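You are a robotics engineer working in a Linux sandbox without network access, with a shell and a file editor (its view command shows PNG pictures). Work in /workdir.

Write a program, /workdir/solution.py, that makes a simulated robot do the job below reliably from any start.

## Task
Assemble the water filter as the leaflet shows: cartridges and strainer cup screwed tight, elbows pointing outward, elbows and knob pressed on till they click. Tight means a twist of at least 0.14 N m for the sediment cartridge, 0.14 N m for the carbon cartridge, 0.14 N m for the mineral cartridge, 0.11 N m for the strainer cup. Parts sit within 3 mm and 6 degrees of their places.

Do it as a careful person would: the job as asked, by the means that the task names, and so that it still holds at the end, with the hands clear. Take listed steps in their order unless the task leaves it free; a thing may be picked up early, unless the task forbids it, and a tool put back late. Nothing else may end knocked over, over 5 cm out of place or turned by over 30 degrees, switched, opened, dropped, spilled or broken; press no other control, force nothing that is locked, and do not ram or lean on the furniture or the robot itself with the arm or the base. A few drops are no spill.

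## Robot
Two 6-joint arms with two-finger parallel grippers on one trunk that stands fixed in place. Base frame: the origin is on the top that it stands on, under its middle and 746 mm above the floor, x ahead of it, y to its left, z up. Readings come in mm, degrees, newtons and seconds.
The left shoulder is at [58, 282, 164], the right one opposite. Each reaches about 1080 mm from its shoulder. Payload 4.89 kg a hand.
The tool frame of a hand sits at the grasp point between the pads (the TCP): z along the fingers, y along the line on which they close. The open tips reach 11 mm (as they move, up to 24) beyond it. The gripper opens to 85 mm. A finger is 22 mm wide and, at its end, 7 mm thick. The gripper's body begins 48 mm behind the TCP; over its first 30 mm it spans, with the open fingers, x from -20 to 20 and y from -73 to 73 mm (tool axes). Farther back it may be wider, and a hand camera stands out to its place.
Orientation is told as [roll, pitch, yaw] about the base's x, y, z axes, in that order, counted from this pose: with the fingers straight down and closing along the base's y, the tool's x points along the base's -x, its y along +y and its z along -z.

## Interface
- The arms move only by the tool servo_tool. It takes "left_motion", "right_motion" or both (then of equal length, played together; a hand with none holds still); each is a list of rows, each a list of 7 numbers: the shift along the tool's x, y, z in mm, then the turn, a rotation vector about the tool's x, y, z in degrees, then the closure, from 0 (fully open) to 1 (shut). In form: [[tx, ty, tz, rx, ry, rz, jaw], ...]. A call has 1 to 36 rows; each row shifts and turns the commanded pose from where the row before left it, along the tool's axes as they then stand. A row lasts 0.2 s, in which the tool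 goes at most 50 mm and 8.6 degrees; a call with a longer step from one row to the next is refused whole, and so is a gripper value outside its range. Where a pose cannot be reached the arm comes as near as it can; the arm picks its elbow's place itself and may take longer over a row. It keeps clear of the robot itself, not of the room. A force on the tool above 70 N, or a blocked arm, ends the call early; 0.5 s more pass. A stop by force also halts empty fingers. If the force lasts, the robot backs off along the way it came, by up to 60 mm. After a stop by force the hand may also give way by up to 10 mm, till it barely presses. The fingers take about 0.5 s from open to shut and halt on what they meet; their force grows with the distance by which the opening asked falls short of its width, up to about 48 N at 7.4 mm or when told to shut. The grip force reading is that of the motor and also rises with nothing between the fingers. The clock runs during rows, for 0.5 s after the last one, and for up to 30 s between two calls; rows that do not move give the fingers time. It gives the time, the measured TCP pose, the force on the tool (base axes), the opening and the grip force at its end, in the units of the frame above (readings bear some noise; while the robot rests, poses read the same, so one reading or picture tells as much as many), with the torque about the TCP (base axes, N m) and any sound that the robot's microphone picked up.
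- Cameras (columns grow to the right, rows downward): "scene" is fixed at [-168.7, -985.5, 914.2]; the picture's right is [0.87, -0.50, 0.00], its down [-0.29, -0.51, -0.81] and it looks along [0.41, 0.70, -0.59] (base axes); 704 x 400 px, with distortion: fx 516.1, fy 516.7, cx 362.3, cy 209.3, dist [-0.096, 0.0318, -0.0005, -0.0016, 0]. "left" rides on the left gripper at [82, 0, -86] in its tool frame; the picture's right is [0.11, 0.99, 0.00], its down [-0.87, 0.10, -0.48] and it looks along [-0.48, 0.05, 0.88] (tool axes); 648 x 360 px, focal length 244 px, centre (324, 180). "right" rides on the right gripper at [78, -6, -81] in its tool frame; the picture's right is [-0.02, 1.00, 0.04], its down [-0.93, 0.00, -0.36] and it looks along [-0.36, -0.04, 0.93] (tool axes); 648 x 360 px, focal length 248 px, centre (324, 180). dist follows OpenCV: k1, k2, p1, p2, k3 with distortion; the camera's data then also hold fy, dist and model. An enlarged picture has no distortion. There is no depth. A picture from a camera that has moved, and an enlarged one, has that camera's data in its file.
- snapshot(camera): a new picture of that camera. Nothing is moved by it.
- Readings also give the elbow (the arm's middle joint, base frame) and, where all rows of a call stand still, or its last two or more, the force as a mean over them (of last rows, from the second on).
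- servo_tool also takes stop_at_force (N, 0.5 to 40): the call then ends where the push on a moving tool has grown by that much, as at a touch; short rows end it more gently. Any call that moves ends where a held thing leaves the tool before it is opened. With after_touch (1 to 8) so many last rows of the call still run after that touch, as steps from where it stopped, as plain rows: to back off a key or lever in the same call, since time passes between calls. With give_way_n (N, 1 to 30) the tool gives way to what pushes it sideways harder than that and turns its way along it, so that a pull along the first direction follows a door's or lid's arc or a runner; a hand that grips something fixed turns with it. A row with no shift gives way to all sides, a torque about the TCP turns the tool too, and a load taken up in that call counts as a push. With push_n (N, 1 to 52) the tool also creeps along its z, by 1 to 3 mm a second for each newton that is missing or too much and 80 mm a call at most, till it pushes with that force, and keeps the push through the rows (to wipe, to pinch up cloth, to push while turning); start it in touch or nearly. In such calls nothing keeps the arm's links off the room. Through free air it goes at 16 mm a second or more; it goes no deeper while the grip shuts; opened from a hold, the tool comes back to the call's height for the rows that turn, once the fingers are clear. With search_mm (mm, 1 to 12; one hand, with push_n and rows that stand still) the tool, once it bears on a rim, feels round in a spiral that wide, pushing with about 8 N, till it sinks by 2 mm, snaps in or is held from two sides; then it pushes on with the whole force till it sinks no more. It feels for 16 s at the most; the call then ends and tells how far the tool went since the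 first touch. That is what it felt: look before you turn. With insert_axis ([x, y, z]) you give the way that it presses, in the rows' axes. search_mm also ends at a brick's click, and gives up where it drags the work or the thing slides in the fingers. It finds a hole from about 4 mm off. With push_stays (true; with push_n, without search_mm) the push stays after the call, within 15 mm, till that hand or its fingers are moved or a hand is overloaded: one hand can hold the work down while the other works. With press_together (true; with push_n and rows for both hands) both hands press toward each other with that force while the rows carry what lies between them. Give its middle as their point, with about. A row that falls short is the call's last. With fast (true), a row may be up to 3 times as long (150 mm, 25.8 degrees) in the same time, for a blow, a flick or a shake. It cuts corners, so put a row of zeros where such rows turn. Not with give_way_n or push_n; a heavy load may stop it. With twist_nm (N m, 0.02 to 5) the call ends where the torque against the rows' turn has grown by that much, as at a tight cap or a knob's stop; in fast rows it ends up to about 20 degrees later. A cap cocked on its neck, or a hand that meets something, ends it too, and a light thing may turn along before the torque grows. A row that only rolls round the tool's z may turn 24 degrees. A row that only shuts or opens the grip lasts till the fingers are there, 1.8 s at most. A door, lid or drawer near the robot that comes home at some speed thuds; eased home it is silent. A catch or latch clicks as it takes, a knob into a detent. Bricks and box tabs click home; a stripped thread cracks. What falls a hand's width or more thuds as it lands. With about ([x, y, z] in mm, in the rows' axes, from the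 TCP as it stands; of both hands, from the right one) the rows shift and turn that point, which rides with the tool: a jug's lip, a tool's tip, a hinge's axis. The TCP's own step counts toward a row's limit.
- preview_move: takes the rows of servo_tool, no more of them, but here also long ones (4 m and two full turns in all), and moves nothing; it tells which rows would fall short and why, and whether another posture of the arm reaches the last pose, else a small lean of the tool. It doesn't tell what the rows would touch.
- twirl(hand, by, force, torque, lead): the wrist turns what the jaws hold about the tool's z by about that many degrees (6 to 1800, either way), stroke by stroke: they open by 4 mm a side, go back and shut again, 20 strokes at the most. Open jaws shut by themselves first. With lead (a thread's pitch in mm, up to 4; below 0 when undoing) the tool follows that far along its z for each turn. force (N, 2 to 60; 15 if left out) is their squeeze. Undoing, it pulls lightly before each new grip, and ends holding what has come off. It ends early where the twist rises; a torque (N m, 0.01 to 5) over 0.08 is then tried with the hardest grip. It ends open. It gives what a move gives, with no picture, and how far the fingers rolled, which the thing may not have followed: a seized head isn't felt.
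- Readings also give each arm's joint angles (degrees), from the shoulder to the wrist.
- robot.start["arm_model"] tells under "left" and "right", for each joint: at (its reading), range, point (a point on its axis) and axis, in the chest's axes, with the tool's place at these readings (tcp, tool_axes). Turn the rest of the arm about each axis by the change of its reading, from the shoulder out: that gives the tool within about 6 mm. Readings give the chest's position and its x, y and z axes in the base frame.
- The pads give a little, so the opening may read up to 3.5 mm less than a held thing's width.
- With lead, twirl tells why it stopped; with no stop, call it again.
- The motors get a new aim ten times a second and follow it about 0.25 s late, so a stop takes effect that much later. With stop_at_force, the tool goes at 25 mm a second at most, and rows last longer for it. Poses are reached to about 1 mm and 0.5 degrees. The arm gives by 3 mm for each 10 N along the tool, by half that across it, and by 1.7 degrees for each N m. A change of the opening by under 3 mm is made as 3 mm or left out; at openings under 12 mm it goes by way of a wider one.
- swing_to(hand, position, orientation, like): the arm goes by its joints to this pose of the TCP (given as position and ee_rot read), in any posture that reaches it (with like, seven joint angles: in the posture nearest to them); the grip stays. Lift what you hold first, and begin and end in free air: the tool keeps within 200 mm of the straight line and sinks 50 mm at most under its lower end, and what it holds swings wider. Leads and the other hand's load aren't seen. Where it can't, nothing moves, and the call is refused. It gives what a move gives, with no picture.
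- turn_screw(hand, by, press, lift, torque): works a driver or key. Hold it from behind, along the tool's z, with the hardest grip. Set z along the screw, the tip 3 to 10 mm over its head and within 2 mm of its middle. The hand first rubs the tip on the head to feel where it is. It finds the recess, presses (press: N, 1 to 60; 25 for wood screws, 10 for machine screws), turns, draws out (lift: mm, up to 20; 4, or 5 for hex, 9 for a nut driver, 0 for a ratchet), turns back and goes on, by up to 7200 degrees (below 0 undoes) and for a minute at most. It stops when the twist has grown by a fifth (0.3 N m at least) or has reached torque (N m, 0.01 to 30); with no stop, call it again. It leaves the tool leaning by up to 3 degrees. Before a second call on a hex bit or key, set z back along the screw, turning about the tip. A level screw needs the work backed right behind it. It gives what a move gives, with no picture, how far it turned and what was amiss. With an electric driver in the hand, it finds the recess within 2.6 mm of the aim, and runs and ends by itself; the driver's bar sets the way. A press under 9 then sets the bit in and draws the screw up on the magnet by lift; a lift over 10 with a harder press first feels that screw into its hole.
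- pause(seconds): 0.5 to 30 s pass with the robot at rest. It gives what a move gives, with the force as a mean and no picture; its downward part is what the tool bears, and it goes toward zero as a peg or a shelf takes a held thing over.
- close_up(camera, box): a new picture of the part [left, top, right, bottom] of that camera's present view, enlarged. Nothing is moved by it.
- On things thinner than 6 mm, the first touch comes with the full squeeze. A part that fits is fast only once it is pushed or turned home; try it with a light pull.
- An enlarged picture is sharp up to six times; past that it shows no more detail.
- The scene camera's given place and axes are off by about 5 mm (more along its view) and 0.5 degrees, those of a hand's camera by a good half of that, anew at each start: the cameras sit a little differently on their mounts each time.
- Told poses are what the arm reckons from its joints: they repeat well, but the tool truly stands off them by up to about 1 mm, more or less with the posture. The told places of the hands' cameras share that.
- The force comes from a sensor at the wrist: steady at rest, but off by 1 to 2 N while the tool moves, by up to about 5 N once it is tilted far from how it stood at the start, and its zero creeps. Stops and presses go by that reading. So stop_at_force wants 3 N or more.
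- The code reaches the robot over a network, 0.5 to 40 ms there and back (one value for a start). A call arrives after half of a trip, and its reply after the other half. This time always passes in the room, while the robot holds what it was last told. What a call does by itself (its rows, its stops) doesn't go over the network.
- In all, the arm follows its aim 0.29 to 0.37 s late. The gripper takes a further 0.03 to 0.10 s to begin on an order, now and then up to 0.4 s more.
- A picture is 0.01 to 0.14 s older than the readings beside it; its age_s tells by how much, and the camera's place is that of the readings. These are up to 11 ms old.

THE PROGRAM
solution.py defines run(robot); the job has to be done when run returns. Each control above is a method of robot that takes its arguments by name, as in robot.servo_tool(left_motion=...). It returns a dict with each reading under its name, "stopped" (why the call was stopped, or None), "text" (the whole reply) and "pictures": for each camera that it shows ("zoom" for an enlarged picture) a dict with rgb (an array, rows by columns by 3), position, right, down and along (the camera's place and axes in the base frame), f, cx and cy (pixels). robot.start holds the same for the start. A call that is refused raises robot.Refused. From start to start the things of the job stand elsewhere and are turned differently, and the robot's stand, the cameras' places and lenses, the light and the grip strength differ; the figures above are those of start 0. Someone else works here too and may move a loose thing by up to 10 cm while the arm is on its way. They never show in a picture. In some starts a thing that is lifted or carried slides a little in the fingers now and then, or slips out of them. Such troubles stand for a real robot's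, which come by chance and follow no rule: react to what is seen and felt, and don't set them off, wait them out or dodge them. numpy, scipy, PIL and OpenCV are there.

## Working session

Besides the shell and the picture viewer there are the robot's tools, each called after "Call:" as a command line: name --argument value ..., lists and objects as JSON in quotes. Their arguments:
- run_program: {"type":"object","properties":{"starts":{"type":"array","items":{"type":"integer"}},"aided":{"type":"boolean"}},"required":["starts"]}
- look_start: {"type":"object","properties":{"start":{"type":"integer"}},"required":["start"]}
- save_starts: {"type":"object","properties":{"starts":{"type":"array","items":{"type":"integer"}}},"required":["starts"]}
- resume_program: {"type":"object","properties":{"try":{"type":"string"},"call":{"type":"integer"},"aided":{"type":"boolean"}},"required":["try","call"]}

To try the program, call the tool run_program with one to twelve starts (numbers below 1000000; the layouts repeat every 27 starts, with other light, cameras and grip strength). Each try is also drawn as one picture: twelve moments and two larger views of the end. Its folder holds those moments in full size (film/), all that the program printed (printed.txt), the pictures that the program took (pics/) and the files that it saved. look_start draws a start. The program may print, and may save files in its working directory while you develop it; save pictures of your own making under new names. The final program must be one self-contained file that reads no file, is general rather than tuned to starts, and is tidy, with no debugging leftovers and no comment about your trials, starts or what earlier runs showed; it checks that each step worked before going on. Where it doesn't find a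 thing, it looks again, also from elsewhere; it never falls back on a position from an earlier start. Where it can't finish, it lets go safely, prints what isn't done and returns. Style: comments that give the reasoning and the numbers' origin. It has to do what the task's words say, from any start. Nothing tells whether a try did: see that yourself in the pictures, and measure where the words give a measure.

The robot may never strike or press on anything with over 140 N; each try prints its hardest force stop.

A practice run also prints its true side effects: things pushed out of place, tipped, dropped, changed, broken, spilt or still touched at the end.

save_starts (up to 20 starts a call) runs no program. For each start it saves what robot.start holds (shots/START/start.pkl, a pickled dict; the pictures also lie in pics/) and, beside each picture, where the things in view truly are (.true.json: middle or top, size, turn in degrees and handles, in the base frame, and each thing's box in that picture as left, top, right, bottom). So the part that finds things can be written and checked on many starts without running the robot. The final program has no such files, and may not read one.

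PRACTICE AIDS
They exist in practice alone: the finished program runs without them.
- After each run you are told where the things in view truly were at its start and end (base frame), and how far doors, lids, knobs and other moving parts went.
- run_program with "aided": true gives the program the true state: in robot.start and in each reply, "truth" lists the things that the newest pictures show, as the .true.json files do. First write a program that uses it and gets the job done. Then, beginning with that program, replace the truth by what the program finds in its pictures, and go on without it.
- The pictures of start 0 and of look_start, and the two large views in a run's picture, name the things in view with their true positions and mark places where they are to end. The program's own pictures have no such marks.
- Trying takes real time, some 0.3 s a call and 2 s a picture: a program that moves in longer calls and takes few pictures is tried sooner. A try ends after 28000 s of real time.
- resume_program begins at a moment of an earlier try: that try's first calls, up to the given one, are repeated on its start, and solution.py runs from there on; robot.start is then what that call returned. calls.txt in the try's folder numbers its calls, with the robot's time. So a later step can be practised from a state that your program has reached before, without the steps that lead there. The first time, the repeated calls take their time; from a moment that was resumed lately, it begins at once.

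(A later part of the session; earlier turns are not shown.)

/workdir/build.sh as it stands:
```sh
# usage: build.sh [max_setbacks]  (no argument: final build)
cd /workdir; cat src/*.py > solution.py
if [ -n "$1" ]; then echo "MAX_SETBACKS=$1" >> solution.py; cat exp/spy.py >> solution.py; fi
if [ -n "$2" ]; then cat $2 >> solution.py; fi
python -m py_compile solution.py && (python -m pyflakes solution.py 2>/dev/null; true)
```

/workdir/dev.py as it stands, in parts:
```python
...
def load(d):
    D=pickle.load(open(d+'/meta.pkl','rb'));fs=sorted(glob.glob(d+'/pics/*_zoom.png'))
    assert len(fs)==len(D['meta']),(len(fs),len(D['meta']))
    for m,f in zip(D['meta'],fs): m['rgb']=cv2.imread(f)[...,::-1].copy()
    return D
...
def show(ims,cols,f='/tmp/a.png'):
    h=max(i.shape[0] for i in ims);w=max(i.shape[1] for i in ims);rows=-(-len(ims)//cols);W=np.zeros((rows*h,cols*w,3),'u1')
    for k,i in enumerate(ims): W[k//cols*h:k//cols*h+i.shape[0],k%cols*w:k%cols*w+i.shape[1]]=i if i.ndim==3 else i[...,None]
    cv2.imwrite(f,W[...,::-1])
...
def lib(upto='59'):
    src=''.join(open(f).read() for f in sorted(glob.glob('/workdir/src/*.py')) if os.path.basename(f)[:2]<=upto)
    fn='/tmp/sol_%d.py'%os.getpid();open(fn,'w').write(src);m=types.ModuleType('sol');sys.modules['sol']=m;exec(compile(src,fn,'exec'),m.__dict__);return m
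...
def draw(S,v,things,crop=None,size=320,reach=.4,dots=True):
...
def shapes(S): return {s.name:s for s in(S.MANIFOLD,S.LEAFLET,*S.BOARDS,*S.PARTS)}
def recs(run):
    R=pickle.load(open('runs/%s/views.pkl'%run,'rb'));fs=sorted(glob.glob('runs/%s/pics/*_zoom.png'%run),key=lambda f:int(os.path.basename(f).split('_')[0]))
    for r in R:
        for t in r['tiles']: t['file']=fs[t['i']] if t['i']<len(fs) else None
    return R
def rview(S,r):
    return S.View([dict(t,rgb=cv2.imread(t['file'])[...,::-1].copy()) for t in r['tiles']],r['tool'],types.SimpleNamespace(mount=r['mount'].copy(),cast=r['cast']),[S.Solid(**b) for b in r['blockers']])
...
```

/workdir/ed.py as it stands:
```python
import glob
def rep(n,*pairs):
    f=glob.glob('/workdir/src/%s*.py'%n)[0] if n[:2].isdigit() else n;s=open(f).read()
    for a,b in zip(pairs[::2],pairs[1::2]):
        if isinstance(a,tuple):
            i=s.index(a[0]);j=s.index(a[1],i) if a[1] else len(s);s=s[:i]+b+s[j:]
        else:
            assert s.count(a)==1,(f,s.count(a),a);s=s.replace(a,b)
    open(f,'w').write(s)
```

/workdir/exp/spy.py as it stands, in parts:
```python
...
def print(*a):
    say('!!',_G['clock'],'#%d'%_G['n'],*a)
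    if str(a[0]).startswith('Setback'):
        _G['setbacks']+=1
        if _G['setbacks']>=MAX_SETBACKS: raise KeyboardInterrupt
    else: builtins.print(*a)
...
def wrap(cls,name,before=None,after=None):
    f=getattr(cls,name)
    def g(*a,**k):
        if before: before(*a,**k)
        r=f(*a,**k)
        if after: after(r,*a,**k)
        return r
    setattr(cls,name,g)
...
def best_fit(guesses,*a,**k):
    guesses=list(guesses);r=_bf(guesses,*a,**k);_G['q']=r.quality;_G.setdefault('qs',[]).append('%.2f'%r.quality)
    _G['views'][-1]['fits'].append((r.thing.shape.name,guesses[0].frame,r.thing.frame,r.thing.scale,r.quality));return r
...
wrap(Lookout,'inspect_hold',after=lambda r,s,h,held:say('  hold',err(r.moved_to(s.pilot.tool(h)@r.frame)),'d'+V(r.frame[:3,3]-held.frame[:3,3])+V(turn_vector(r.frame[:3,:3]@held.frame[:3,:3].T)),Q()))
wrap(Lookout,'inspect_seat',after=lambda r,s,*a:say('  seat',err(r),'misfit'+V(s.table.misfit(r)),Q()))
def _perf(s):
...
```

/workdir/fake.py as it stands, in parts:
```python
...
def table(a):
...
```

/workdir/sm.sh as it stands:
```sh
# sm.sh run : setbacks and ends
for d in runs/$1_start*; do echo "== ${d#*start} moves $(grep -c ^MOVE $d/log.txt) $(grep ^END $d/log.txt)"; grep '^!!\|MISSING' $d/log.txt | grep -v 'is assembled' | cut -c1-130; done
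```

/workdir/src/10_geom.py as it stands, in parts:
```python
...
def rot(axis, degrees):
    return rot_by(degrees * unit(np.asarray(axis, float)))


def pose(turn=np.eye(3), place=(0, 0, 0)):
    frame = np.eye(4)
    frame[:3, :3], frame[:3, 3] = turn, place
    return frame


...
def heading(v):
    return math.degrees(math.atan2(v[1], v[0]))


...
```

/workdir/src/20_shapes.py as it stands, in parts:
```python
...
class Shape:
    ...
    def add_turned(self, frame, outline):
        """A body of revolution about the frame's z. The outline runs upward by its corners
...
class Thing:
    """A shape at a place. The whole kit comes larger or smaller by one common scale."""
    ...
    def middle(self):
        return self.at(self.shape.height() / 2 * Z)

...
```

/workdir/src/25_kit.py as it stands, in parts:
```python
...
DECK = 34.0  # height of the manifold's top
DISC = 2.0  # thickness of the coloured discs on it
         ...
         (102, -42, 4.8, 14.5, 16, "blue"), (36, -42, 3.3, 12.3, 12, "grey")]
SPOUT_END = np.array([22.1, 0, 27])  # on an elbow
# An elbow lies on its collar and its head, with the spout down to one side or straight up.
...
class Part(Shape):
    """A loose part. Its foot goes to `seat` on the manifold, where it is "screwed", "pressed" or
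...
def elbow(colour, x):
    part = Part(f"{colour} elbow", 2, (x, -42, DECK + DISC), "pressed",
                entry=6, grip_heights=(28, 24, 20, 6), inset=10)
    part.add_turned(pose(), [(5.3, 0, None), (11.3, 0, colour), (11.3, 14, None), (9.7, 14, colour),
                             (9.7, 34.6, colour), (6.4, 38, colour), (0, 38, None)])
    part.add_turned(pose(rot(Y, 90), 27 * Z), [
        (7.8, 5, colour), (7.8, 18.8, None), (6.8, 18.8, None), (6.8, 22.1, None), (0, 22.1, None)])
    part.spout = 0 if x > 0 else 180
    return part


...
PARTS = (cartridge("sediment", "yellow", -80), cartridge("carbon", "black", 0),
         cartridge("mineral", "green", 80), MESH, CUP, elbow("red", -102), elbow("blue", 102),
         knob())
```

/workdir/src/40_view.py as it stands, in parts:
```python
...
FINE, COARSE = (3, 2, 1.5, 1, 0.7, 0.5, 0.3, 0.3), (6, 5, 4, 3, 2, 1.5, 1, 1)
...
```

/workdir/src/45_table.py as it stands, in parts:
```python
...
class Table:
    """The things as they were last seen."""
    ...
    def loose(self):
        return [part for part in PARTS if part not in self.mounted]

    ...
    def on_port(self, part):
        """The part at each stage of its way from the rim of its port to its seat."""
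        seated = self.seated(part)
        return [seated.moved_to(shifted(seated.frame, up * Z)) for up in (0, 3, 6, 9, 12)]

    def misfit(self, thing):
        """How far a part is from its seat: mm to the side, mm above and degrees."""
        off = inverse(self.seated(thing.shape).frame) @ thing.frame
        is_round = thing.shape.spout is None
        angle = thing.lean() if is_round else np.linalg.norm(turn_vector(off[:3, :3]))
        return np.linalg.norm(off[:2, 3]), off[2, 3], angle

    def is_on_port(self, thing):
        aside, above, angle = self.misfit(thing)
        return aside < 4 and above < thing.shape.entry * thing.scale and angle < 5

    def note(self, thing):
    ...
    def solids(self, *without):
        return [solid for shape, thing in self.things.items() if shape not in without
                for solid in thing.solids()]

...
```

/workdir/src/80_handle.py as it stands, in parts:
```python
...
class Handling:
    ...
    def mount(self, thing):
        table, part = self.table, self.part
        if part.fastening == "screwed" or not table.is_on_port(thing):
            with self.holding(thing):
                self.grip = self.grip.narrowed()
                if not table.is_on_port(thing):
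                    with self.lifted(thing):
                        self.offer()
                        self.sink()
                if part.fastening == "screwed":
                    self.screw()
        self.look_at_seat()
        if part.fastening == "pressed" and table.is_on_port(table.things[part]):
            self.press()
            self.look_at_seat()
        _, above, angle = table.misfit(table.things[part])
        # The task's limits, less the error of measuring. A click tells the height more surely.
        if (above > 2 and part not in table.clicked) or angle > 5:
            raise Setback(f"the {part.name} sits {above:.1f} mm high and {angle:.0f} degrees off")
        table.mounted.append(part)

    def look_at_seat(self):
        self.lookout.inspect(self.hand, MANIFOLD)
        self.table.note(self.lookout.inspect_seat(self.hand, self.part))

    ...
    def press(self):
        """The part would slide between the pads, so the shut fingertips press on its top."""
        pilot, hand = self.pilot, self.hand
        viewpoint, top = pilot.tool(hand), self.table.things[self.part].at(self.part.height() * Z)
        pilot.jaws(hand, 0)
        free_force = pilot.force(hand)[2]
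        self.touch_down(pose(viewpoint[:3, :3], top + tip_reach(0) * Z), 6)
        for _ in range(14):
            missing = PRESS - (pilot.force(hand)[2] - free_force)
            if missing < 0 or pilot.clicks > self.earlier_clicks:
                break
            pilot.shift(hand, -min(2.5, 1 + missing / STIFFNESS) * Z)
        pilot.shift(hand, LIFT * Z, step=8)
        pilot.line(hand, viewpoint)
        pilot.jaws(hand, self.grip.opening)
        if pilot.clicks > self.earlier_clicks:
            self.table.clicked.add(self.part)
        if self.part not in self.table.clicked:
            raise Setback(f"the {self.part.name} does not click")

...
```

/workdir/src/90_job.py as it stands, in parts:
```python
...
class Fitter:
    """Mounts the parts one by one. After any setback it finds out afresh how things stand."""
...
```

Call:
run_program --starts '[119,120,121,122,123,124,126,127]' --aided true

```text
start 119: the program ran to its end; ended at 1512 s after 854 calls; force stops 0; side effects: none; picture: runs/028_start119/film.png
truly, at the start (base frame, mm): filter manifold middle [241.0, -5.0, 16.0], turned -173.0 degrees; mesh strainer middle [239.0, -336.0, 16.0], turned 174.0 degrees; sediment cartridge middle [256.0, 232.0, 24.0], turned -85.0 degrees; carbon cartridge middle [378.0, 134.0, 15.0], turned -79.0 degrees; mineral cartridge middle [178.0, 177.0, 24.0], turned 63.0 degrees; strainer cup middle [250.0, -213.0, 17.0], turned -7.0 degrees; red elbow middle [224.0, -271.0, 10.0], turned -19.0 degrees; blue elbow middle [378.0, -193.0, 1.0], turned -68.0 degrees; flow knob middle [164.0, -324.0, 13.0], turned 68.0 degrees; water filter leaflet middle [517.0, -52.0, 123.0], turned -95.0 degrees; cartridge board middle [263.0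, 210.0, -1.0], turned -88.0 degrees; fittings board middle [228.0, -282.0, -1.0], turned -93.0 degrees
truly, at the end (base frame, mm): filter manifold middle [263.0, 0.0, 16.0], turned -175.0 degrees; mesh strainer middle [297.0, 46.0, 42.0], turned -161.0 degrees; sediment cartridge middle [348.0, -22.0, 85.0], turned -88.0 degrees; carbon cartridge middle [266.0, -29.0, 85.0], turned 98.0 degrees; mineral cartridge middle [184.0, -36.0, 85.0], turned 20.0 degrees; strainer cup middle [297.0, 46.0, 47.0], turned -25.0 degrees; red elbow middle [370.0, 52.0, 48.0], turned -176.0 degrees; blue elbow middle [150.0, 34.0, 48.0], turned -176.0 degrees; flow knob middle [223.0, 40.0, 42.0], turned 143.0 degrees
The filter is assembled.

start 120: the program ran to its end; ended at 1353 s after 805 calls; force stops 0; side effects: none; picture: runs/028_start120/film.png
truly, at the start (base frame, mm): filter manifold middle [251.0, -28.0, 21.0], turned -14.0 degrees; mesh strainer middle [411.0, -231.0, 12.0], turned -83.0 degrees; sediment cartridge middle [310.0, 181.0, 26.0], turned -24.0 degrees; carbon cartridge middle [401.0, 194.0, 28.0], turned 148.0 degrees; mineral cartridge middle [202.0, 257.0, 58.0], turned -55.0 degrees; strainer cup middle [308.0, -254.0, 21.0], turned 157.0 degrees; red elbow middle [377.0, -158.0, 6.0], turned -19.0 degrees; blue elbow middle [391.0, -284.0, 10.0], turned 56.0 degrees; water filter leaflet middle [571.0, -97.0, 129.0], turned -93.0 degrees; cartridge board middle [303.0, 238.0, 5.0], turned -94.0 degrees
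truly, at the end (base frame, mm): filter manifold middle [260.0, -29.0, 21.0], turned -16.0 degrees; mesh strainer middle [215.0, -58.0, 45.0], turned -48.0 degrees; sediment cartridge middle [193.0, 18.0, 85.0], turned 121.0 degrees; carbon cartridge middle [267.0, -3.0, 85.0], turned 67.0 degrees; mineral cartridge middle [341.0, -24.0, 85.0], turned 165.0 degrees; strainer cup middle [216.0, -59.0, 50.0], turned 9.0 degrees; red elbow middle [150.0, -41.0, 51.0], turned -10.0 degrees; blue elbow middle [348.0, -96.0, 51.0], turned -16.0 degrees; flow knob middle [282.0, -77.0, 45.0], turned -169.0 degrees
The filter is assembled.

start 121: the program ran to its end; ended at 1343 s after 769 calls; force stops 0; side effects: none; picture: runs/028_start121/film.png
truly, at the start (base frame, mm): filter manifold middle [289.0, -14.0, 15.0], turned -101.0 degrees; mesh strainer middle [354.0, -266.0, 15.0], turned -139.0 degrees; sediment cartridge middle [457.0, 246.0, 14.0], turned 4.0 degrees; carbon cartridge middle [361.0, 163.0, 23.0], turned 59.0 degrees; mineral cartridge middle [135.0, 164.0, 14.0], turned -60.0 degrees; strainer cup middle [279.0, -210.0, 15.0], turned 9.0 degrees; red elbow middle [204.0, -156.0, 1.0], turned -110.0 degrees; blue elbow middle [379.0, -293.0, 9.0], turned -162.0 degrees; flow knob middle [239.0, -283.0, 12.0], turned -159.0 degrees; water filter leaflet middle [583.0, 52.0, 123.0], turned -90.0 degrees; cartridge board middle [281.0, 196.0, -1.0], turned -96.0 degrees; fittings board middle [287.0, -277.0, -1.0], turned -90.0 degrees
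truly, at the end (base frame, mm): filter manifold middle [289.0, -13.0, 15.0], turned -101.0 degrees; mesh strainer middle [255.0, 29.0, 39.0], turned -86.0 degrees; sediment cartridge middle [330.0, 58.0, 80.0], turned 130.0 degrees; carbon cartridge middle [316.0, -18.0, 80.0], turned 156.0 degrees; mineral cartridge middle [302.0, -95.0, 80.0], turned 48.0 degrees; strainer cup middle [256.0, 28.0, 44.0], turned -27.0 degrees; red elbow middle [268.0, 96.0, 45.0], turned -102.0 degrees; blue elbow middle [230.0, -108.0, 45.0], turned -101.0 degrees; flow knob middle [243.0, -40.0, 39.0], turned -120.0 degrees
The filter is assembled.

start 122: the program ran to its end; ended at 1739 s after 1120 calls; force stops 0; side effects: none; picture: runs/028_start122/film.png
truly, at the start (base frame, mm): filter manifold middle [337.0, 28.0, 20.0], turned 5.0 degrees; mesh strainer middle [383.0, -183.0, 20.0], turned 13.0 degrees; sediment cartridge middle [355.0, 293.0, 28.0], turned -11.0 degrees; carbon cartridge middle [477.0, 272.0, 19.0], turned 6.0 degrees; mineral cartridge middle [197.0, 141.0, 19.0], turned 78.0 degrees; strainer cup middle [340.0, -72.0, 11.0], turned 54.0 degrees; red elbow middle [477.0, -192.0, 5.0], turned 50.0 degrees; blue elbow middle [336.0, -191.0, 14.0], turned -84.0 degrees; flow knob middle [280.0, -223.0, 17.0], turned -44.0 degrees; water filter leaflet middle [610.0, 93.0, 127.0], turned -84.0 degrees; cartridge board middle [310.0, 265.0, 3.0], turned -88.0 degrees
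truly, at the end (base frame, mm): filter manifold middle [337.0, 29.0, 20.0], turned 6.0 degrees; mesh strainer middle [305.0, -17.0, 45.0], turned 69.0 degrees; sediment cartridge middle [253.0, 49.0, 88.0], turned 39.0 degrees; carbon cartridge middle [334.0, 58.0, 88.0], turned 101.0 degrees; mineral cartridge middle [415.0, 66.0, 88.0], turned -103.0 degrees; strainer cup middle [305.0, -17.0, 51.0], turned -72.0 degrees; red elbow middle [233.0, -24.0, 52.0], turned 5.0 degrees; blue elbow middle [450.0, -2.0, 52.0], turned 4.0 degrees; flow knob middle [378.0, -9.0, 45.0], turned -17.0 degrees
The filter is assembled.

start 123: the program ran to its end; ended at 1624 s after 915 calls; force stops 0; side effects: none; picture: runs/028_start123/film.png
truly, at the start (base frame, mm): filter manifold middle [316.0, -1.0, 22.0], turned 157.0 degrees; mesh strainer middle [377.0, -193.0, 22.0], turned -78.0 degrees; sediment cartridge middle [277.0, 209.0, 30.0], turned 134.0 degrees; carbon cartridge middle [381.0, 224.0, 30.0], turned 133.0 degrees; mineral cartridge middle [160.0, 213.0, 30.0], turned 178.0 degrees; strainer cup middle [459.0, -186.0, 13.0], turned -76.0 degrees; red elbow middle [409.0, -267.0, 17.0], turned -33.0 degrees; blue elbow middle [459.0, -235.0, 7.0], turned -72.0 degrees; flow knob middle [250.0, -249.0, 19.0], turned -62.0 degrees; water filter leaflet middle [567.0, 34.0, 129.0], turned -84.0 degrees; fittings board middle [327.0, -236.0, 5.0], turned -85.0 degrees
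truly, at the end (base frame, mm): filter manifold middle [316.0, -1.0, 22.0], turned 157.0 degrees; mesh strainer middle [368.0, 25.0, 48.0], turned -52.0 degrees; sediment cartridge middle [381.0, -61.0, 92.0], turned 13.0 degrees; carbon cartridge middle [305.0, -27.0, 92.0], turned -162.0 degrees; mineral cartridge middle [229.0, 6.0, 92.0], turned 24.0 degrees; strainer cup middle [368.0, 24.0, 54.0], turned -62.0 degrees; red elbow middle [436.0, -5.0, 55.0], turned 157.0 degrees; blue elbow middle [232.0, 84.0, 55.0], turned 157.0 degrees; flow knob middle [300.0, 54.0, 48.0], turned -33.0 degrees
The filter is assembled.

start 124: the program ran to its end; ended at 1624 s after 948 calls; force stops 0; side effects: none; picture: runs/028_start124/film.png
truly, at the start (base frame, mm): filter manifold middle [221.0, -27.0, 16.0], turned -29.0 degrees; sediment cartridge middle [284.0, 148.0, 14.0], turned -125.0 degrees; carbon cartridge middle [458.0, 326.0, 15.0], turned -147.0 degrees; mineral cartridge middle [181.0, 186.0, 23.0], turned -154.0 degrees; strainer cup middle [328.0, -192.0, 12.0], turned 150.0 degrees; red elbow middle [376.0, -284.0, 2.0], turned -85.0 degrees; blue elbow middle [325.0, -303.0, 5.0], turned 163.0 degrees; water filter leaflet middle [514.0, -38.0, 125.0], turned -95.0 degrees; fittings board middle [219.0, -286.0, 0.0], turned -98.0 degrees
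truly, at the end (base frame, mm): filter manifold middle [253.0, -26.0, 16.0], turned -33.0 degrees; mesh strainer middle [204.0, -42.0, 39.0], turned -134.0 degrees; sediment cartridge middle [204.0, 36.0, 79.0], turned -29.0 degrees; carbon cartridge middle [267.0, -4.0, 79.0], turned 152.0 degrees; mineral cartridge middle [331.0, -45.0, 79.0], turned -179.0 degrees; strainer cup middle [203.0, -41.0, 44.0], turned 100.0 degrees; red elbow middle [147.0, -5.0, 45.0], turned -31.0 degrees; blue elbow middle [317.0, -114.0, 45.0], turned -33.0 degrees; flow knob middle [260.0, -78.0, 40.0], turned 66.0 degrees
The filter is assembled.

start 126: the program ran to its end; ended at 1322 s after 788 calls; force stops 0; side effects: none; picture: runs/028_start126/film.png
truly, at the start (base frame, mm): filter manifold middle [387.0, 41.0, 15.0], turned -90.0 degrees; mesh strainer middle [496.0, -112.0, 6.0], turned 12.0 degrees; sediment cartridge middle [341.0, 223.0, 19.0], turned -142.0 degrees; carbon cartridge middle [380.0, 329.0, 23.0], turned 27.0 degrees; mineral cartridge middle [228.0, 227.0, 23.0], turned 85.0 degrees; strainer cup middle [377.0, -242.0, 16.0], turned -35.0 degrees; red elbow middle [413.0, -195.0, 10.0], turned 160.0 degrees; blue elbow middle [497.0, -162.0, 1.0], turned 18.0 degrees; flow knob middle [263.0, -260.0, 12.0], turned 175.0 degrees; water filter leaflet middle [619.0, 82.0, 124.0], turned -84.0 degrees; cartridge board middle [284.0, 283.0, -1.0], turned -74.0 degrees; fittings board middle [352.0, -193.0, -1.0], turned -91.0 degrees
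truly, at the end (base frame, mm): filter manifold middle [386.0, 43.0, 15.0], turned -90.0 degrees; mesh strainer middle [346.0, 78.0, 39.0], turned 32.0 degrees; sediment cartridge middle [413.0, 120.0, 80.0], turned 21.0 degrees; carbon cartridge middle [413.0, 42.0, 80.0], turned -112.0 degrees; mineral cartridge middle [412.0, -35.0, 80.0], turned -179.0 degrees; strainer cup middle [345.0, 78.0, 44.0], turned -6.0 degrees; red elbow middle [346.0, 146.0, 45.0], turned -91.0 degrees; blue elbow middle [345.0, -61.0, 45.0], turned -90.0 degrees; flow knob middle [345.0, 8.0, 39.0], turned -155.0 degrees
The filter is assembled.

start 127: the program ran to its end; ended at 1446 s after 843 calls; force stops 0; side effects: none; picture: runs/028_start127/film.png
truly, at the start (base frame, mm): filter manifold middle [319.0, 154.0, 18.0], turned -88.0 degrees; mesh strainer middle [371.0, -52.0, 18.0], turned 10.0 degrees; sediment cartridge middle [230.0, 351.0, 25.0], turned 55.0 degrees; carbon cartridge middle [402.0, 312.0, 16.0], turned -86.0 degrees; mineral cartridge middle [395.0, 413.0, 24.0], turned -65.0 degrees; strainer cup middle [422.0, -125.0, 18.0], turned 1.0 degrees; red elbow middle [280.0, -30.0, 12.0], turned 92.0 degrees; blue elbow middle [418.0, -11.0, 6.0], turned 148.0 degrees; flow knob middle [265.0, -99.0, 15.0], turned -45.0 degrees; cartridge board middle [267.0, 389.0, 1.0], turned -95.0 degrees; water filter leaflet middle [593.0, 205.0, 125.0], turned -88.0 degrees; fittings board middle [321.0, -95.0, 1.0], turned -94.0 degrees
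truly, at the end (base frame, mm): filter manifold middle [318.0, 154.0, 18.0], turned -87.0 degrees; mesh strainer middle [275.0, 188.0, 43.0], turned 36.0 degrees; sediment cartridge middle [343.0, 235.0, 85.0], turned 44.0 degrees; carbon cartridge middle [346.0, 155.0, 85.0], turned 93.0 degrees; mineral cartridge middle [350.0, 75.0, 85.0], turned 68.0 degrees; strainer cup middle [275.0, 187.0, 48.0], turned -69.0 degrees; red elbow middle [272.0, 259.0, 49.0], turned -88.0 degrees; blue elbow middle [282.0, 45.0, 49.0], turned -87.0 degrees; flow knob middle [278.0, 116.0, 43.0], turned -32.0 degrees
The filter is assembled.
```

```bash
cd /workdir && sh sm.sh 028; grep -n "MOVE.*red elbow.*mount" runs/028_start120/log.txt; awk '/MOVE.*red elbow.*mount/{p=1} /MOVE.*blue/{p=0} p' runs/028_start120/log.txt | cut -c1-175
```

```text
== 119 moves 19 END 1512.0 real 1711 setbacks 0
== 120 moves 16 END 1352.5 real 1548 setbacks 0
== 121 moves 17 END 1343.2 real 1456 setbacks 0
== 122 moves 20 END 1738.9 real 1985 setbacks 4
!! 323.4 #230 Setback: stopped in row 5 (left hand): the held thing left the tool; the commanded pose is now the measured one.
!! 557.1 #369 Setback: the carbon cartridge is not where it was thought to be.
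!! 1360.7 #845 Setback: stopped in row 6 (left hand): the held thing left the tool; the commanded pose is now the measured one.
!! 1548.8 #959 Setback: the blue elbow does not go onto its port.
== 123 moves 18 END 1624.1 real 1907 setbacks 2
!! 327.2 #231 Setback: stopped in row 9 (left hand): the held thing left the tool; the commanded pose is now the measured one.
!! 1270.8 #678 Setback: stopped in row 8 (left hand): the held thing left the tool; the commanded pose is now the measured one.
== 124 moves 20 END 1623.7 real 1900 setbacks 1
!! 1321.9 #741 Setback: stopped in row 15 (left hand): the held thing left the tool; the commanded pose is now the measured one.
== 126 moves 15 END 1322.4 real 1445 setbacks 1
!! 1125.2 #633 Setback: the fingers missed the blue elbow.
== 127 moves 17 END 1445.5 real 1603 setbacks 1
!! 1171.9 #652 Setback: stopped in row 8 (right hand): the held thing left the tool; the commanded pose is now the measured one.
422:MOVE 1075 #620 red elbow right 0 mount slant 0>0 w30.5/42.5
MOVE 1075 #620 red elbow right 0 mount slant 0>0 w30.5/42.5
    #621 1076 r n2 [444.8 -494.8 48.6] [-15.2 66.8 -91.7] F[-1.7 2.5 0.9] Mz-0.09 w42.0/0 
    #623 1081 r n17 [426.0 -418.2 190.1] [-0.1 0.0 -71.0] F[0.7 -0.9 -0.2] Mz0.01 w42.0/0 
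    #624 1085 r n12 stop=8.0 [425.9 -418.6 101.9] [-0.1 0.1 -71.0] F[0.8 -0.3 -0.1] Mz0.02 w42.0/0 
  inspect red  [419.9 -420.6 14.5] lean0.0 ERR[-0.1 -0.1 -0.5] 0.0 q0.38 v93
    #626 1087 r n3 [425.2 -419.0 91.2] [-0.1 0.1 -73.0] F[0.9 -0.5 0.3] Mz0.00 w42.0/0 
    #627 1090 r n16 stop=8.0 [425.6 -418.8 36.6] [0.4 -0.3 -73.0] F[0.8 -0.7 0.7] Mz0.03 w42.0/0 
    #628 1092 r n2 [425.6 -418.8 36.7] [0.4 -0.3 -73.0] F[0.8 -0.5 0.7] Mz0.03 w30.5/59 
    #629 1094 r n8 stop=8.0 [425.2 -418.6 66.4] [0.4 -0.3 -73.0] F[1.0 -1.1 -0.4] Mz0.01 w30.5/59 
    #631 1100 r n25 [150.9 -39.3 148.5] [0.8 -0.4 73.9] F[1.0 -0.7 -0.1] Mz0.01 w30.5/58 
    #632 1102 r n7 stop=8.0 [151.4 -38.9 118.7] [0.8 -0.4 73.9] F[0.3 -0.6 -0.2] Mz0.01 w30.5/59 
  hold red  [157.3 -40.5 96.5] lean0.3 ERR[0.4 -0.0 -0.5] -0.7 d[-0.1 -0.8 -0.0][0.4 -0.2 0.3] q0.37,0.38 v94
  inspect mani [260.2 -29.7 19.8] lean0.0 ERR[0.2 -0.7 -0.7] yaw0.1 s0.961/0.962 q0.50 v95
    #638 1104 r n3 [148.6 -40.4 111.3] [0.5 -0.1 74.4] F[1.0 -0.6 0.3] Mz0.02 w30.5/59 
    #639 1106 r n7 stop=8.0 [149.1 -39.9 88.3] [0.9 -0.3 74.4] F[0.8 -0.3 -0.2] Mz-0.01 w30.5/58 
    #640 1108 r n16 stop=4.0 [149.0 -39.5 84.0] [0.9 -0.3 74.4] F[1.2 -1.2 0.7] Mz0.01 w30.5/59 : F
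  offer above 12.7
    #641 1110 r n10 push=8.0 [148.7 -39.9 76.5] [0.9 -0.3 74.4] F[1.0 -0.5 0.3] Mz0.02 w30.5/59 
  sink above 5.2
    #642 1112 r n2 [148.7 -39.9 76.5] [0.9 -0.3 74.4] F[0.9 -0.7 0.5] Mz0.02 w36.4/0 
    #643 1114 r n8 [149.6 -39.8 141.3] [0.9 -0.3 74.4] F[1.0 -0.8 -0.2] Mz0.01 w36.4/0 
  inspect mani [260.1 -29.6 19.8] lean0.0 ERR[0.1 -0.6 -0.7] yaw0.1 s0.961/0.962 q0.45 v96
  seat red  [155.2 -41.4 50.7] lean0.8 ERR[0.1 0.6 -1.3] 0.8 misfit[0.3 1.6 4.9] q0.37 v97
    #649 1116 r n2 [149.7 -39.8 141.2] [0.9 -0.3 74.4] F[0.8 -0.8 -0.2] Mz0.01 w0.0/47 
    #650 1119 r n11 stop=8.0 [155.2 -41.4 98.9] [0.9 -0.3 74.4] F[1.2 -0.9 0.0] Mz0.02 w0.0/47 
    #651 1120 r n8 stop=4.0 [155.6 -41.4 94.2] [0.9 -0.3 74.4] F[0.7 -1.0 0.5] Mz-0.02 w0.0/48 : F
    #652 1121 r n3 [155.7 -41.2 94.0] [0.8 -0.3 74.4] F[0.1 -1.7 5.2] Mz-0.01 w0.0/49 
    #653 1123 r n3 [155.9 -40.9 93.9] [0.8 -0.2 74.4] F[-0.9 -3.6 13.8] Mz-0.01 w0.0/49 
    #654 1124 r n3 [155.6 -40.8 93.9] [0.8 -0.3 74.4] F[-0.5 -4.0 18.9] Mz0.00 w0.0/49 
    #655 1125 r n3 [155.3 -41.1 92.8] [0.7 -0.2 74.4] F[-1.2 -7.6 26.2] Mz0.01 w0.0/49  heard: snap
    #656 1127 r n6 [155.1 -41.2 113.9] [0.9 -0.3 74.4] F[0.9 -0.5 -0.6] Mz0.02 w0.0/47 
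    #657 1128 r n4 [149.9 -39.9 141.6] [0.9 -0.3 74.4] F[1.0 -1.2 -0.5] Mz0.01 w0.0/47 
    #658 1130 r n2 [149.9 -39.9 141.5] [0.9 -0.3 74.4] F[1.1 -0.9 -0.2] Mz0.01 w36.7/0 
  inspect mani [260.0 -29.4 19.8] lean0.0 ERR[-0.0 -0.4 -0.7] yaw0.0 s0.961/0.962 q0.50 v98
  seat red  [154.7 -41.2 49.4] lean0.8 ERR[-0.4 0.8 -1.5] 0.8 misfit[0.3 0.3 4.5] q0.35 v99
```

```bash
cd /workdir && for d in runs/02[48]_start*; do echo -n "${d#*runs/}: "; grep "seat \(red\|blue\)" $d/log.txt | sed -e 's/.*lean\([0-9.]*\) .*misfit\[[^ ]* [^ ]* \([0-9.]*\)\].*/\2(\1)/' | tr '\n' ' '; echo; done; cat vw.py
```

```text
024_start0: 2.5(1.7) 2.4(1.8) 0.3(0.2) 0.6(0.5) 
024_start10: 1.1(0.9) 0.9(0.8) 1.4(1.4) 1.9(1.4) 
024_start12: 1.2(0.8) 1.0(0.6) 0.8(0.2) 1.1(0.3) 
024_start2: 0.3(0.0) 0.4(0.4) 0.4(0.3) 0.6(0.5) 
024_start21: 0.9(0.5) 1.3(0.8) 0.5(0.4) 0.7(0.7) 
024_start25: 1.7(1.1) 0.9(0.8) 0.7(0.7) 1.1(1.0) 
024_start26: 0.9(0.4) 1.7(1.2) 0.4(0.4) 1.1(1.1) 
024_start4: 2.4(0.5) 1.4(0.8) 0.4(0.2) 0.7(0.5) 
028_start119: 0.4(0.4) 0.9(0.5) 1.1(0.7) 0.7(0.4) 
028_start120: 4.9(0.8) 4.5(0.8) 1.2(0.3) 0.7(0.5) 
028_start121: 3.5(0.9) 3.5(1.2) 1.0(0.6) 0.9(0.6) 
028_start122: 1.6(0.4) 0.8(0.7) 0.6(0.6) 0.8(0.7) 
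028_start123: 0.4(0.2) 1.8(1.5) 0.5(0.5) 0.6(0.5) 
028_start124: 2.1(0.2) 2.2(0.3) 1.6(0.7) 0.4(0.4) 
028_start126: 0.9(0.8) 1.2(0.7) 0.4(0.4) 0.6(0.4) 
028_start127: 2.0(0.8) 1.4(0.8) 0.8(0.2) 0.5(0.5) 
# vw.py run:call ... : last view at or before this call with its fit
from dev import *
S=lib();SH=shapes(S);ims=[]
for a in sys.argv[1:]:
    run,n=a.split(':');R=recs(run);r=R[int(n[1:])] if n[0]=='v' else [r for r in R if r['n']<=int(n)][-1];v=rview(S,r);name,g,f,sc,q=r['fits'][-1]
    if r['tag']=='inspect_hold': f=r['tool']@f
    t=S.Thing(SH[name],f,sc);print(a,r['tag'],name,'q%.2f'%q)
    ims+=[draw(S,v,[t],1.5,256,dots=False),draw(S,v,[t],1.5,256)]
show(ims,4)
```

```bash
cd /workdir && export OMP_NUM_THREADS=1 && cat > t28.py <<'E'
from dev import *
S=lib();from sol import *
for d in sorted(glob.glob('runs/02[1-9]_start*')+glob.glob('runs/01[89]_start*')):
    if not os.path.exists(d+'/views.pkl'): continue
    R=pickle.load(open(d+'/views.pkl','rb'))
    for name in('red elbow','blue elbow'):
        rows=[]
        for i,r in enumerate(R):
            if r['part']!=name or r['tag'] not in('inspect_hold','inspect_seat') or not r['fits'] or name not in r['truth']: continue
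            f=r['fits'][0][2];u=r['truth'][name];m=r['truth']['filter manifold']
            if r['tag']=='inspect_hold':
                f=r['tool']@f;rows=['H tool%+.1f fit%+.1f'%((u['yaw']-heading(r['tool'][:3,1])+90)%180-90,(heading(f[:3,0])-u['yaw']+90)%180-90)]
            else: rows.append('S true%+.0f fit%+.1f'%((u['yaw']-m['yaw']+90)%180-90,(heading(f[:3,0])-u['yaw']+90)%180-90))
        print(d[5:].replace('_start',':'),name[0],*rows)
E
python t28.py
```

```text
018:11 r H tool-1.0 fit+0.1 S true-1 fit+0.9 S true-1 fit+1.4
018:11 b H tool-0.7 fit+0.4 S true+0 fit+1.1 S true+0 fit+2.1
018:16 r H tool-0.7 fit+1.1 S true-1 fit-0.2 S true-1 fit+0.3
018:16 b H tool-1.5 fit+0.8 S true+0 fit+2.7 S true+0 fit+2.5
018:20 r H tool+1.6 fit-0.8 S true+1 fit-1.4 S true+0 fit-0.2
018:20 b H tool-0.4 fit-1.4 S true+1 fit-1.1 S true+1 fit-1.8
018:5 r H tool-0.5 fit+0.2 S true+0 fit+1.8 S true+0 fit+1.6
018:5 b H tool-0.8 fit+0.2 S true+0 fit+1.3 S true+0 fit+1.4
018:6 r H tool+1.1 fit-0.5 S true+0 fit-1.0 S true+0 fit-0.8
018:6 b H tool-1.4 fit+0.0 S true+0 fit+1.0 S true+0 fit+1.4
019:1 r H tool+1.7 fit-0.6 S true+0 fit-1.3 S true+0 fit-1.4
019:1 b H tool-1.8 fit+1.0 S true+0 fit+1.1 S true+0 fit+0.9
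019:13 r H tool+1.4 fit-1.2 S true+2 fit-2.3 S true+2 fit-2.0
019:13 b H tool-2.1 fit+0.9 S true+0 fit+1.1 S true+0 fit+1.5
019:22 r H tool+0.3 fit+0.0 S true+0 fit+0.5 S true+0 fit-2.2
019:22 b H tool+0.8 fit-1.5 S true+1 fit-0.3 S true+1 fit-1.0
019:24 r H tool+0.9 fit-0.3 S true+1 fit-0.9 S true+1 fit+0.5
019:24 b H tool-0.8 fit-0.2 S true+0 fit-0.1 S true+0 fit+0.5
019:3 r H tool-1.6 fit-0.0 S true+0 fit+0.7 S true+0 fit+1.8
019:3 b H tool+1.6 fit-0.4 S true+0 fit-1.6 S true+0 fit-1.4
019:7 r H tool+0.6 fit-0.3 S true+0 fit-1.3 S true+0 fit-1.6
019:7 b H tool-1.3 fit+0.5 S true+0 fit+1.0 S true+0 fit+1.2
019:9 r H tool+2.1 fit-0.9 S true+0 fit-0.5 S true+0 fit-1.6
019:9 b H tool-1.5 fit+2.1 S true-2 fit+0.8 S true-2 fit+1.2
021:14 r H tool-0.0 fit-0.2 S true+1 fit-1.5 S true+1 fit-1.5
021:14 b H tool-1.1 fit+1.0 S true-1 fit-0.3 S true-1 fit-0.2
021:15 r H tool+1.0 fit-0.4 S true+0 fit-0.2 S true+1 fit-1.0
021:15 b H tool+2.0 fit-1.3 S true+1 fit-0.4 S true+1 fit-1.0
021:18 r H tool-1.9 fit+0.9 S true-1 fit+0.9 S true-1 fit+1.3
021:18 b H tool-1.8 fit-0.1 S true+0 fit+0.9 S true+0 fit+1.6
021:19 r H tool-0.5 fit+0.9 S true-1 fit+0.3 S true-1 fit+0.7
021:19 b H tool+1.3 fit-0.8 S true+1 fit-1.5 S true+1 fit-1.8
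021:21 r
021:21 b
021:23 r H tool-0.1 fit-0.5 S true+0 fit+0.9 S true+0 fit+0.7
021:23 b H tool+0.9 fit-1.2 S true+2 fit-1.9 S true+2 fit-3.8
021:25 r H tool+1.7 fit-1.0 S true+1 fit-1.3 S true+1 fit-2.0
021:25 b
021:26 r
021:26 b
022:14 r
022:14 b
022:18 r
022:18 b
022:23 r
022:23 b
023:14 r
023:14 b
023:23 r
023:23 b
023:25 r
023:25 b
024:0 r H tool+2.1 fit-1.0 S true+1 fit-2.9 S true+1 fit-2.8
024:0 b H tool-2.1 fit+0.9 S true-1 fit+1.0 S true-1 fit+0.6
024:10 r H tool-1.3 fit+1.0 S true-1 fit+1.6 S true-1 fit+1.3
024:10 b H tool-0.1 fit+0.7 S true-1 fit+0.9 S true-1 fit+2.3
024:12 r H tool+1.0 fit-0.7 S true+0 fit-1.0 S true+1 fit-0.4
024:12 b H tool-2.1 fit+0.6 S true+0 fit+0.7 S true+0 fit+0.9
024:2 r H tool-2.1 fit+0.8 S true-1 fit+1.3 S true-1 fit+1.6
024:2 b H tool-1.2 fit+0.9 S true+0 fit+0.3 S true-1 fit+1.9
024:21 r H tool+1.6 fit-1.0 S true+0 fit-0.9 S true+0 fit-1.2
024:21 b H tool+0.3 fit-0.7 S true+1 fit-1.4 S true+1 fit-1.4
024:25 r H tool+0.5 fit+0.1 S true+0 fit-1.4 S true+0 fit+0.2
024:25 b H tool-1.8 fit+1.6 S true-2 fit+2.0 S true-2 fit+1.5
024:26 r H tool+1.5 fit-1.3 S true+1 fit-1.5 S true+1 fit-1.8
024:26 b H tool-1.8 fit+0.8 S true+0 fit+0.2 S true+0 fit+0.2
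024:4 r H tool-2.0 fit-0.1 S true+1 fit+1.2 S true+1 fit+0.1
024:4 b H tool-1.8 fit+1.2 S true-1 fit+1.3 S true-1 fit+1.6
027:117 r H tool-2.3 fit+1.1 S true+0 fit+1.1 S true+0 fit+2.1
027:117 b H tool+0.7 fit-0.8 S true+2 fit-1.9 S true+2 fit-1.9
028:119 r H tool-1.0 fit+0.9 S true-1 fit+0.8 S true-1 fit+1.4
028:119 b H tool-1.7 fit+1.3 S true-1 fit+1.6 S true-1 fit+1.3
028:120 r H tool+1.1 fit-1.5 S true+6 fit-1.1 S true+6 fit-1.6
028:120 b H tool+2.0 fit-0.8 S true+0 fit-1.3 S true+0 fit-0.4
028:121 r H tool+1.5 fit-0.1 S true+0 fit-2.8 S true-1 fit-1.8
028:121 b H tool-1.5 fit+0.2 S true+0 fit+1.2 S true+0 fit+1.1
028:122 r H tool+0.9 fit+0.4 S true+0 fit-0.9 S true+0 fit+0.2
028:122 b H tool-0.7 fit+1.9 S true-2 fit+1.7 S true-2 fit+1.6
028:123 r H tool+0.4 fit-0.4 S true+0 fit-0.7 S true+0 fit-1.4
028:123 b H tool+1.0 fit-0.5 S true+0 fit-0.1 S true+0 fit-0.5
028:124 r H tool-0.7 fit+0.0 S true+2 fit+0.2 S true+2 fit+0.3
028:124 b H tool-2.0 fit+1.0 S true+1 fit+1.4 S true+0 fit+0.9
028:126 r H tool-1.6 fit+0.9 S true-1 fit+0.6 S true-1 fit+1.3
028:126 b H tool-2.0 fit+0.1 S true+0 fit-0.8 S true+0 fit-0.3
028:127 r H tool-0.4 fit+0.8 S true-1 fit+2.4 S true-1 fit+1.7
028:127 b H tool+2.2 fit-1.5 S true+0 fit-1.4 S true+0 fit-0.8
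```

```bash
cd /workdir && export OMP_NUM_THREADS=1 OPENBLAS_NUM_THREADS=1 && sed -n '/def recs/,$p' dev.py && cat > t29.py <<'E'
from dev import *
S=lib();from sol import *
SH=shapes(S)
def mk(colour,x,zs=27,r=7.8,e1=18.8,e2=22.1,r2=6.8):
    part = Part(f"{colour} elbow", 2, (x, -42, DECK + DISC), "pressed",entry=6, grip_heights=(28, 24, 20, 6), inset=10)
    part.add_turned(pose(), [(5.3, 0, None), (11.3, 0, colour), (11.3, 14, None), (9.7, 14, colour),(9.7, 34.6, colour), (6.4, 38, colour), (0, 38, None)])
    part.add_turned(pose(rot(Y, 90), zs * Z), [(r, 5, colour), (r, e1, None), (r2, e1, None), (r2, e2, None), (0, e2, None)])
    part.spout = 0 if x > 0 else 180
    return part
V=[dict(),dict(zs=26.3),dict(zs=27.7),dict(zs=28.4),dict(r=7.4),dict(r=8.2),dict(r2=6.3),dict(e1=18,e2=21.4),dict(e1=19.5,e2=22.8)]
M=[{n+' elbow':mk(n,x,**v) for n,x in(('red',-102),('blue',102))} for v in V]
E=[];ims=[]
for d in sorted(glob.glob('runs/02[478]_start*')):
    R=recs(d[5:])
    for r in R:
        name=r['part']
        if r['tag']!='inspect_seat' or 'elbow' not in name: continue
        v=rview(S,r);T=Table();T.things={SH[k]:Thing(SH[k],*t) for k,t in r['table'].items()};u=r['truth'][name];e=[]
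        for m in M:
            p=m[name];s=best_fit(T.on_port(p)[:2],[v],(.1,.1,3,1,1,8,0),FINE[2:],T.solids(SH[name]),retries=4,painted=False);f=s.thing.frame
            side=np.sign(f[:3,0]@r['tool'][:3,1])
            e.append((side*((heading(f[:3,0])-u['yaw']+90)%180-90),s.quality,s.thing.middle()[2]-u['centre'][2]))
            if m is M[0] and len(E)%9==0: ims+=[draw(S,v,[s.thing],1.3,256,dots=False),draw(S,v,[s.thing],1.3,256)]
        E.append(e)
E=np.array(E);show(ims[:12],4)
for v,e in zip(V,E.transpose(1,0,2)): print(v,'bias %.2f sd %.2f max %.1f q %.3f dz %.2f'%(e[:,0].mean(),e[:,0].std(),abs(e[:,0]).max(),e[:,1].mean(),e[:,2].mean()))
E
time python t29.py
```

```text
def recs(run):
    R=pickle.load(open('runs/%s/views.pkl'%run,'rb'));fs=sorted(glob.glob('runs/%s/pics/*_zoom.png'%run),key=lambda f:int(os.path.basename(f).split('_')[0]))
    for r in R:
        for t in r['tiles']: t['file']=fs[t['i']] if t['i']<len(fs) else None
    return R
def rview(S,r):
    return S.View([dict(t,rgb=cv2.imread(t['file'])[...,::-1].copy()) for t in r['tiles']],r['tool'],types.SimpleNamespace(mount=r['mount'].copy(),cast=r['cast']),[S.Solid(**b) for b in r['blockers']])
def rtable(S,r):
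    T=S.Table();SH=shapes(S);T.surveyed=True;T.things={SH[k]:S.Thing(SH[k],*v) for k,v in r['table'].items()};T.mounted=[SH[k] for k in r['mounted']];return T
def moved(run):
    last={}
    for i,r in enumerate(recs(run)):
        for k,t in r['truth'].items():
            if k in last and np.linalg.norm(np.subtract(t['centre'],last[k][0]['centre']))>4 and k!=r['part']: print(run,k,'#%d-%d'%(last[k][1],r['n']),last[k][0]['centre'],last[k][0]['yaw'],'->',t['centre'],t['yaw'],t['tilt'])
            if k not in last or t is not last[k][0]: last[k]=t,r['n']
{} bias -1.29 sd 0.67 max 2.9 q 0.341 dz -0.33
{'zs': 26.3} bias -2.16 sd 0.75 max 4.1 q 0.332 dz -0.28
{'zs': 27.7} bias -0.39 sd 0.61 max 2.0 q 0.345 dz -0.42
{'zs': 28.4} bias 0.50 sd 0.61 max 2.0 q 0.341 dz -0.51
{'r': 7.4} bias -1.30 sd 0.74 max 3.4 q 0.325 dz -0.28
{'r': 8.2} bias -1.23 sd 0.66 max 2.9 q 0.331 dz -0.44
{'r2': 6.3} bias -1.42 sd 0.81 max 3.2 q 0.330 dz -0.34
{'e1': 18, 'e2': 21.4} bias -1.75 sd 0.93 max 4.9 q 0.256 dz -0.38
{'e1': 19.5, 'e2': 22.8} bias -0.31 sd 0.66 max 2.0 q 0.349 dz -0.51
real	0m46.090s
user	0m45.829s
sys	0m0.145s
```

```bash
cd /workdir && export OMP_NUM_THREADS=1 OPENBLAS_NUM_THREADS=1 && sed -i 's/^V=.*/V=[dict(zs=z,e1=a,e2=b) for z in(27,27.5,28) for a,b in((18.8,22.1),(19.3,22.1),(18.8,22.6),(19.3,22.6))]/' t29.py && python t29.py
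```

```text
{'zs': 27, 'e1': 18.8, 'e2': 22.1} bias -1.29 sd 0.67 max 2.9 q 0.341 dz -0.33
{'zs': 27, 'e1': 19.3, 'e2': 22.1} bias -0.69 sd 0.68 max 2.4 q 0.354 dz -0.40
{'zs': 27, 'e1': 18.8, 'e2': 22.6} bias -1.32 sd 0.70 max 3.1 q 0.326 dz -0.37
{'zs': 27, 'e1': 19.3, 'e2': 22.6} bias -0.59 sd 0.67 max 2.4 q 0.352 dz -0.43
{'zs': 27.5, 'e1': 18.8, 'e2': 22.1} bias -0.65 sd 0.65 max 2.3 q 0.345 dz -0.38
{'zs': 27.5, 'e1': 19.3, 'e2': 22.1} bias -0.07 sd 0.65 max 1.7 q 0.358 dz -0.45
{'zs': 27.5, 'e1': 18.8, 'e2': 22.6} bias -0.71 sd 0.66 max 2.3 q 0.330 dz -0.40
{'zs': 27.5, 'e1': 19.3, 'e2': 22.6} bias 0.06 sd 0.60 max 1.7 q 0.356 dz -0.49
{'zs': 28, 'e1': 18.8, 'e2': 22.1} bias -0.00 sd 0.62 max 1.6 q 0.346 dz -0.44
{'zs': 28, 'e1': 19.3, 'e2': 22.1} bias 0.59 sd 0.63 max 2.3 q 0.362 dz -0.52
{'zs': 28, 'e1': 18.8, 'e2': 22.6} bias 0.03 sd 0.64 max 2.1 q 0.330 dz -0.44
{'zs': 28, 'e1': 19.3, 'e2': 22.6} bias 0.70 sd 0.59 max 2.4 q 0.359 dz -0.55
```

View /tmp/a.png

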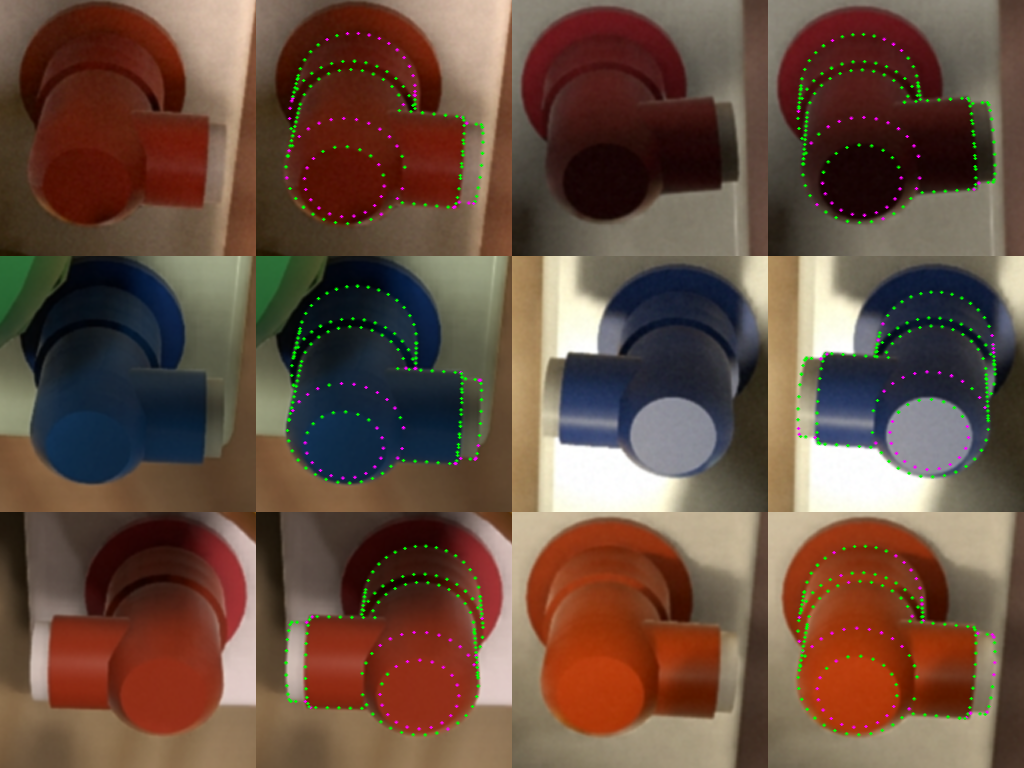

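```bash
cd /workdir && export OMP_NUM_THREADS=1 OPENBLAS_NUM_THREADS=1 && python - <<'E'
from ed import rep
rep('25','SPOUT_END = np.array([22.1, 0, 27])','SPOUT_END = np.array([22.1, 0, 27.5])',
'''pose(rot(Y, 90), 27 * Z), [
        (7.8, 5, colour), (7.8, 18.8, None), (6.8, 18.8, None),''','''pose(rot(Y, 90), SPOUT_END * Z), [
        (7.8, 5, colour), (7.8, 19.3, None), (6.8, 19.3, None),''')
rep('45','''        aside, above, angle = self.misfit(thing)
        return aside < 4 and above < thing.shape.entry * thing.scale and angle < 5
''','''        """Whether a part is ready to be fastened. One that uses up half of the 6 degrees allowed
        is better set on anew, as long as it is loose."""
        aside, above, angle = self.misfit(thing)
        return (aside < 4 and above < thing.shape.entry * thing.scale
                and (angle < 3 or thing.shape in self.clicked))
''')
rep('80','''        if (above > 2 and part not in table.clicked) or angle > 5:
''','''        is_home = self.has_clicked() if part.fastening == "pressed" else above < 2
        if not is_home or angle > 5:
''','''    def look_at_seat(self):
''','''    def has_clicked(self):
        if self.pilot.clicks > self.earlier_clicks:
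            self.table.clicked.add(self.part)
        return self.part in self.table.clicked

    def look_at_seat(self):
''','''        if pilot.clicks > self.earlier_clicks:
            self.table.clicked.add(self.part)
        if self.part not in self.table.clicked:
''','''        if not self.has_clicked():
''')
E
cat > exp/x1.py <<'E'
_fi=Fitter.__init__
def _init(s,robot): _fi(s,robot);s.table.mounted=list(PARTS[:5]);s.pilot.draw_in=lambda:None
Fitter.__init__=_init
_seen=set()
def _skew(s):
    if s.part.spout is not None and s.part not in _seen: _seen.add(s.part);s.move.goal=s.move.goal@pose(rot(Z,5 if len(_seen)==1 else -5))
wrap(Handling,'offer',before=_skew)
E
sh build.sh 10 exp/x1.py; grep "^MOVE.*elbow" runs/028_start121/log.txt | cut -c1-80
```

```text
MOVE 988 #559 red elbow right 0 put [322.7 -453.7 2.7] lean 94 slant 10>9 w36.8/
MOVE 1022 #576 red elbow right 0 put [380.0 -520.0 -9.1] lean 0 slant 26>68 w33.
MOVE 1058 #593 red elbow right 0 mount slant 0>0 w30.8/42.8
MOVE 1121 #638 blue elbow right 0 put [385.7 -477.5 2.7] lean 94 slant 8>8 w36.8
MOVE 1156 #655 blue elbow left 0 put [420.0 -100.0 -9.1] lean 0 slant 41>52 w33.
MOVE 1206 #674 blue elbow right 0 mount slant 0>0 w30.8/42.8
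```

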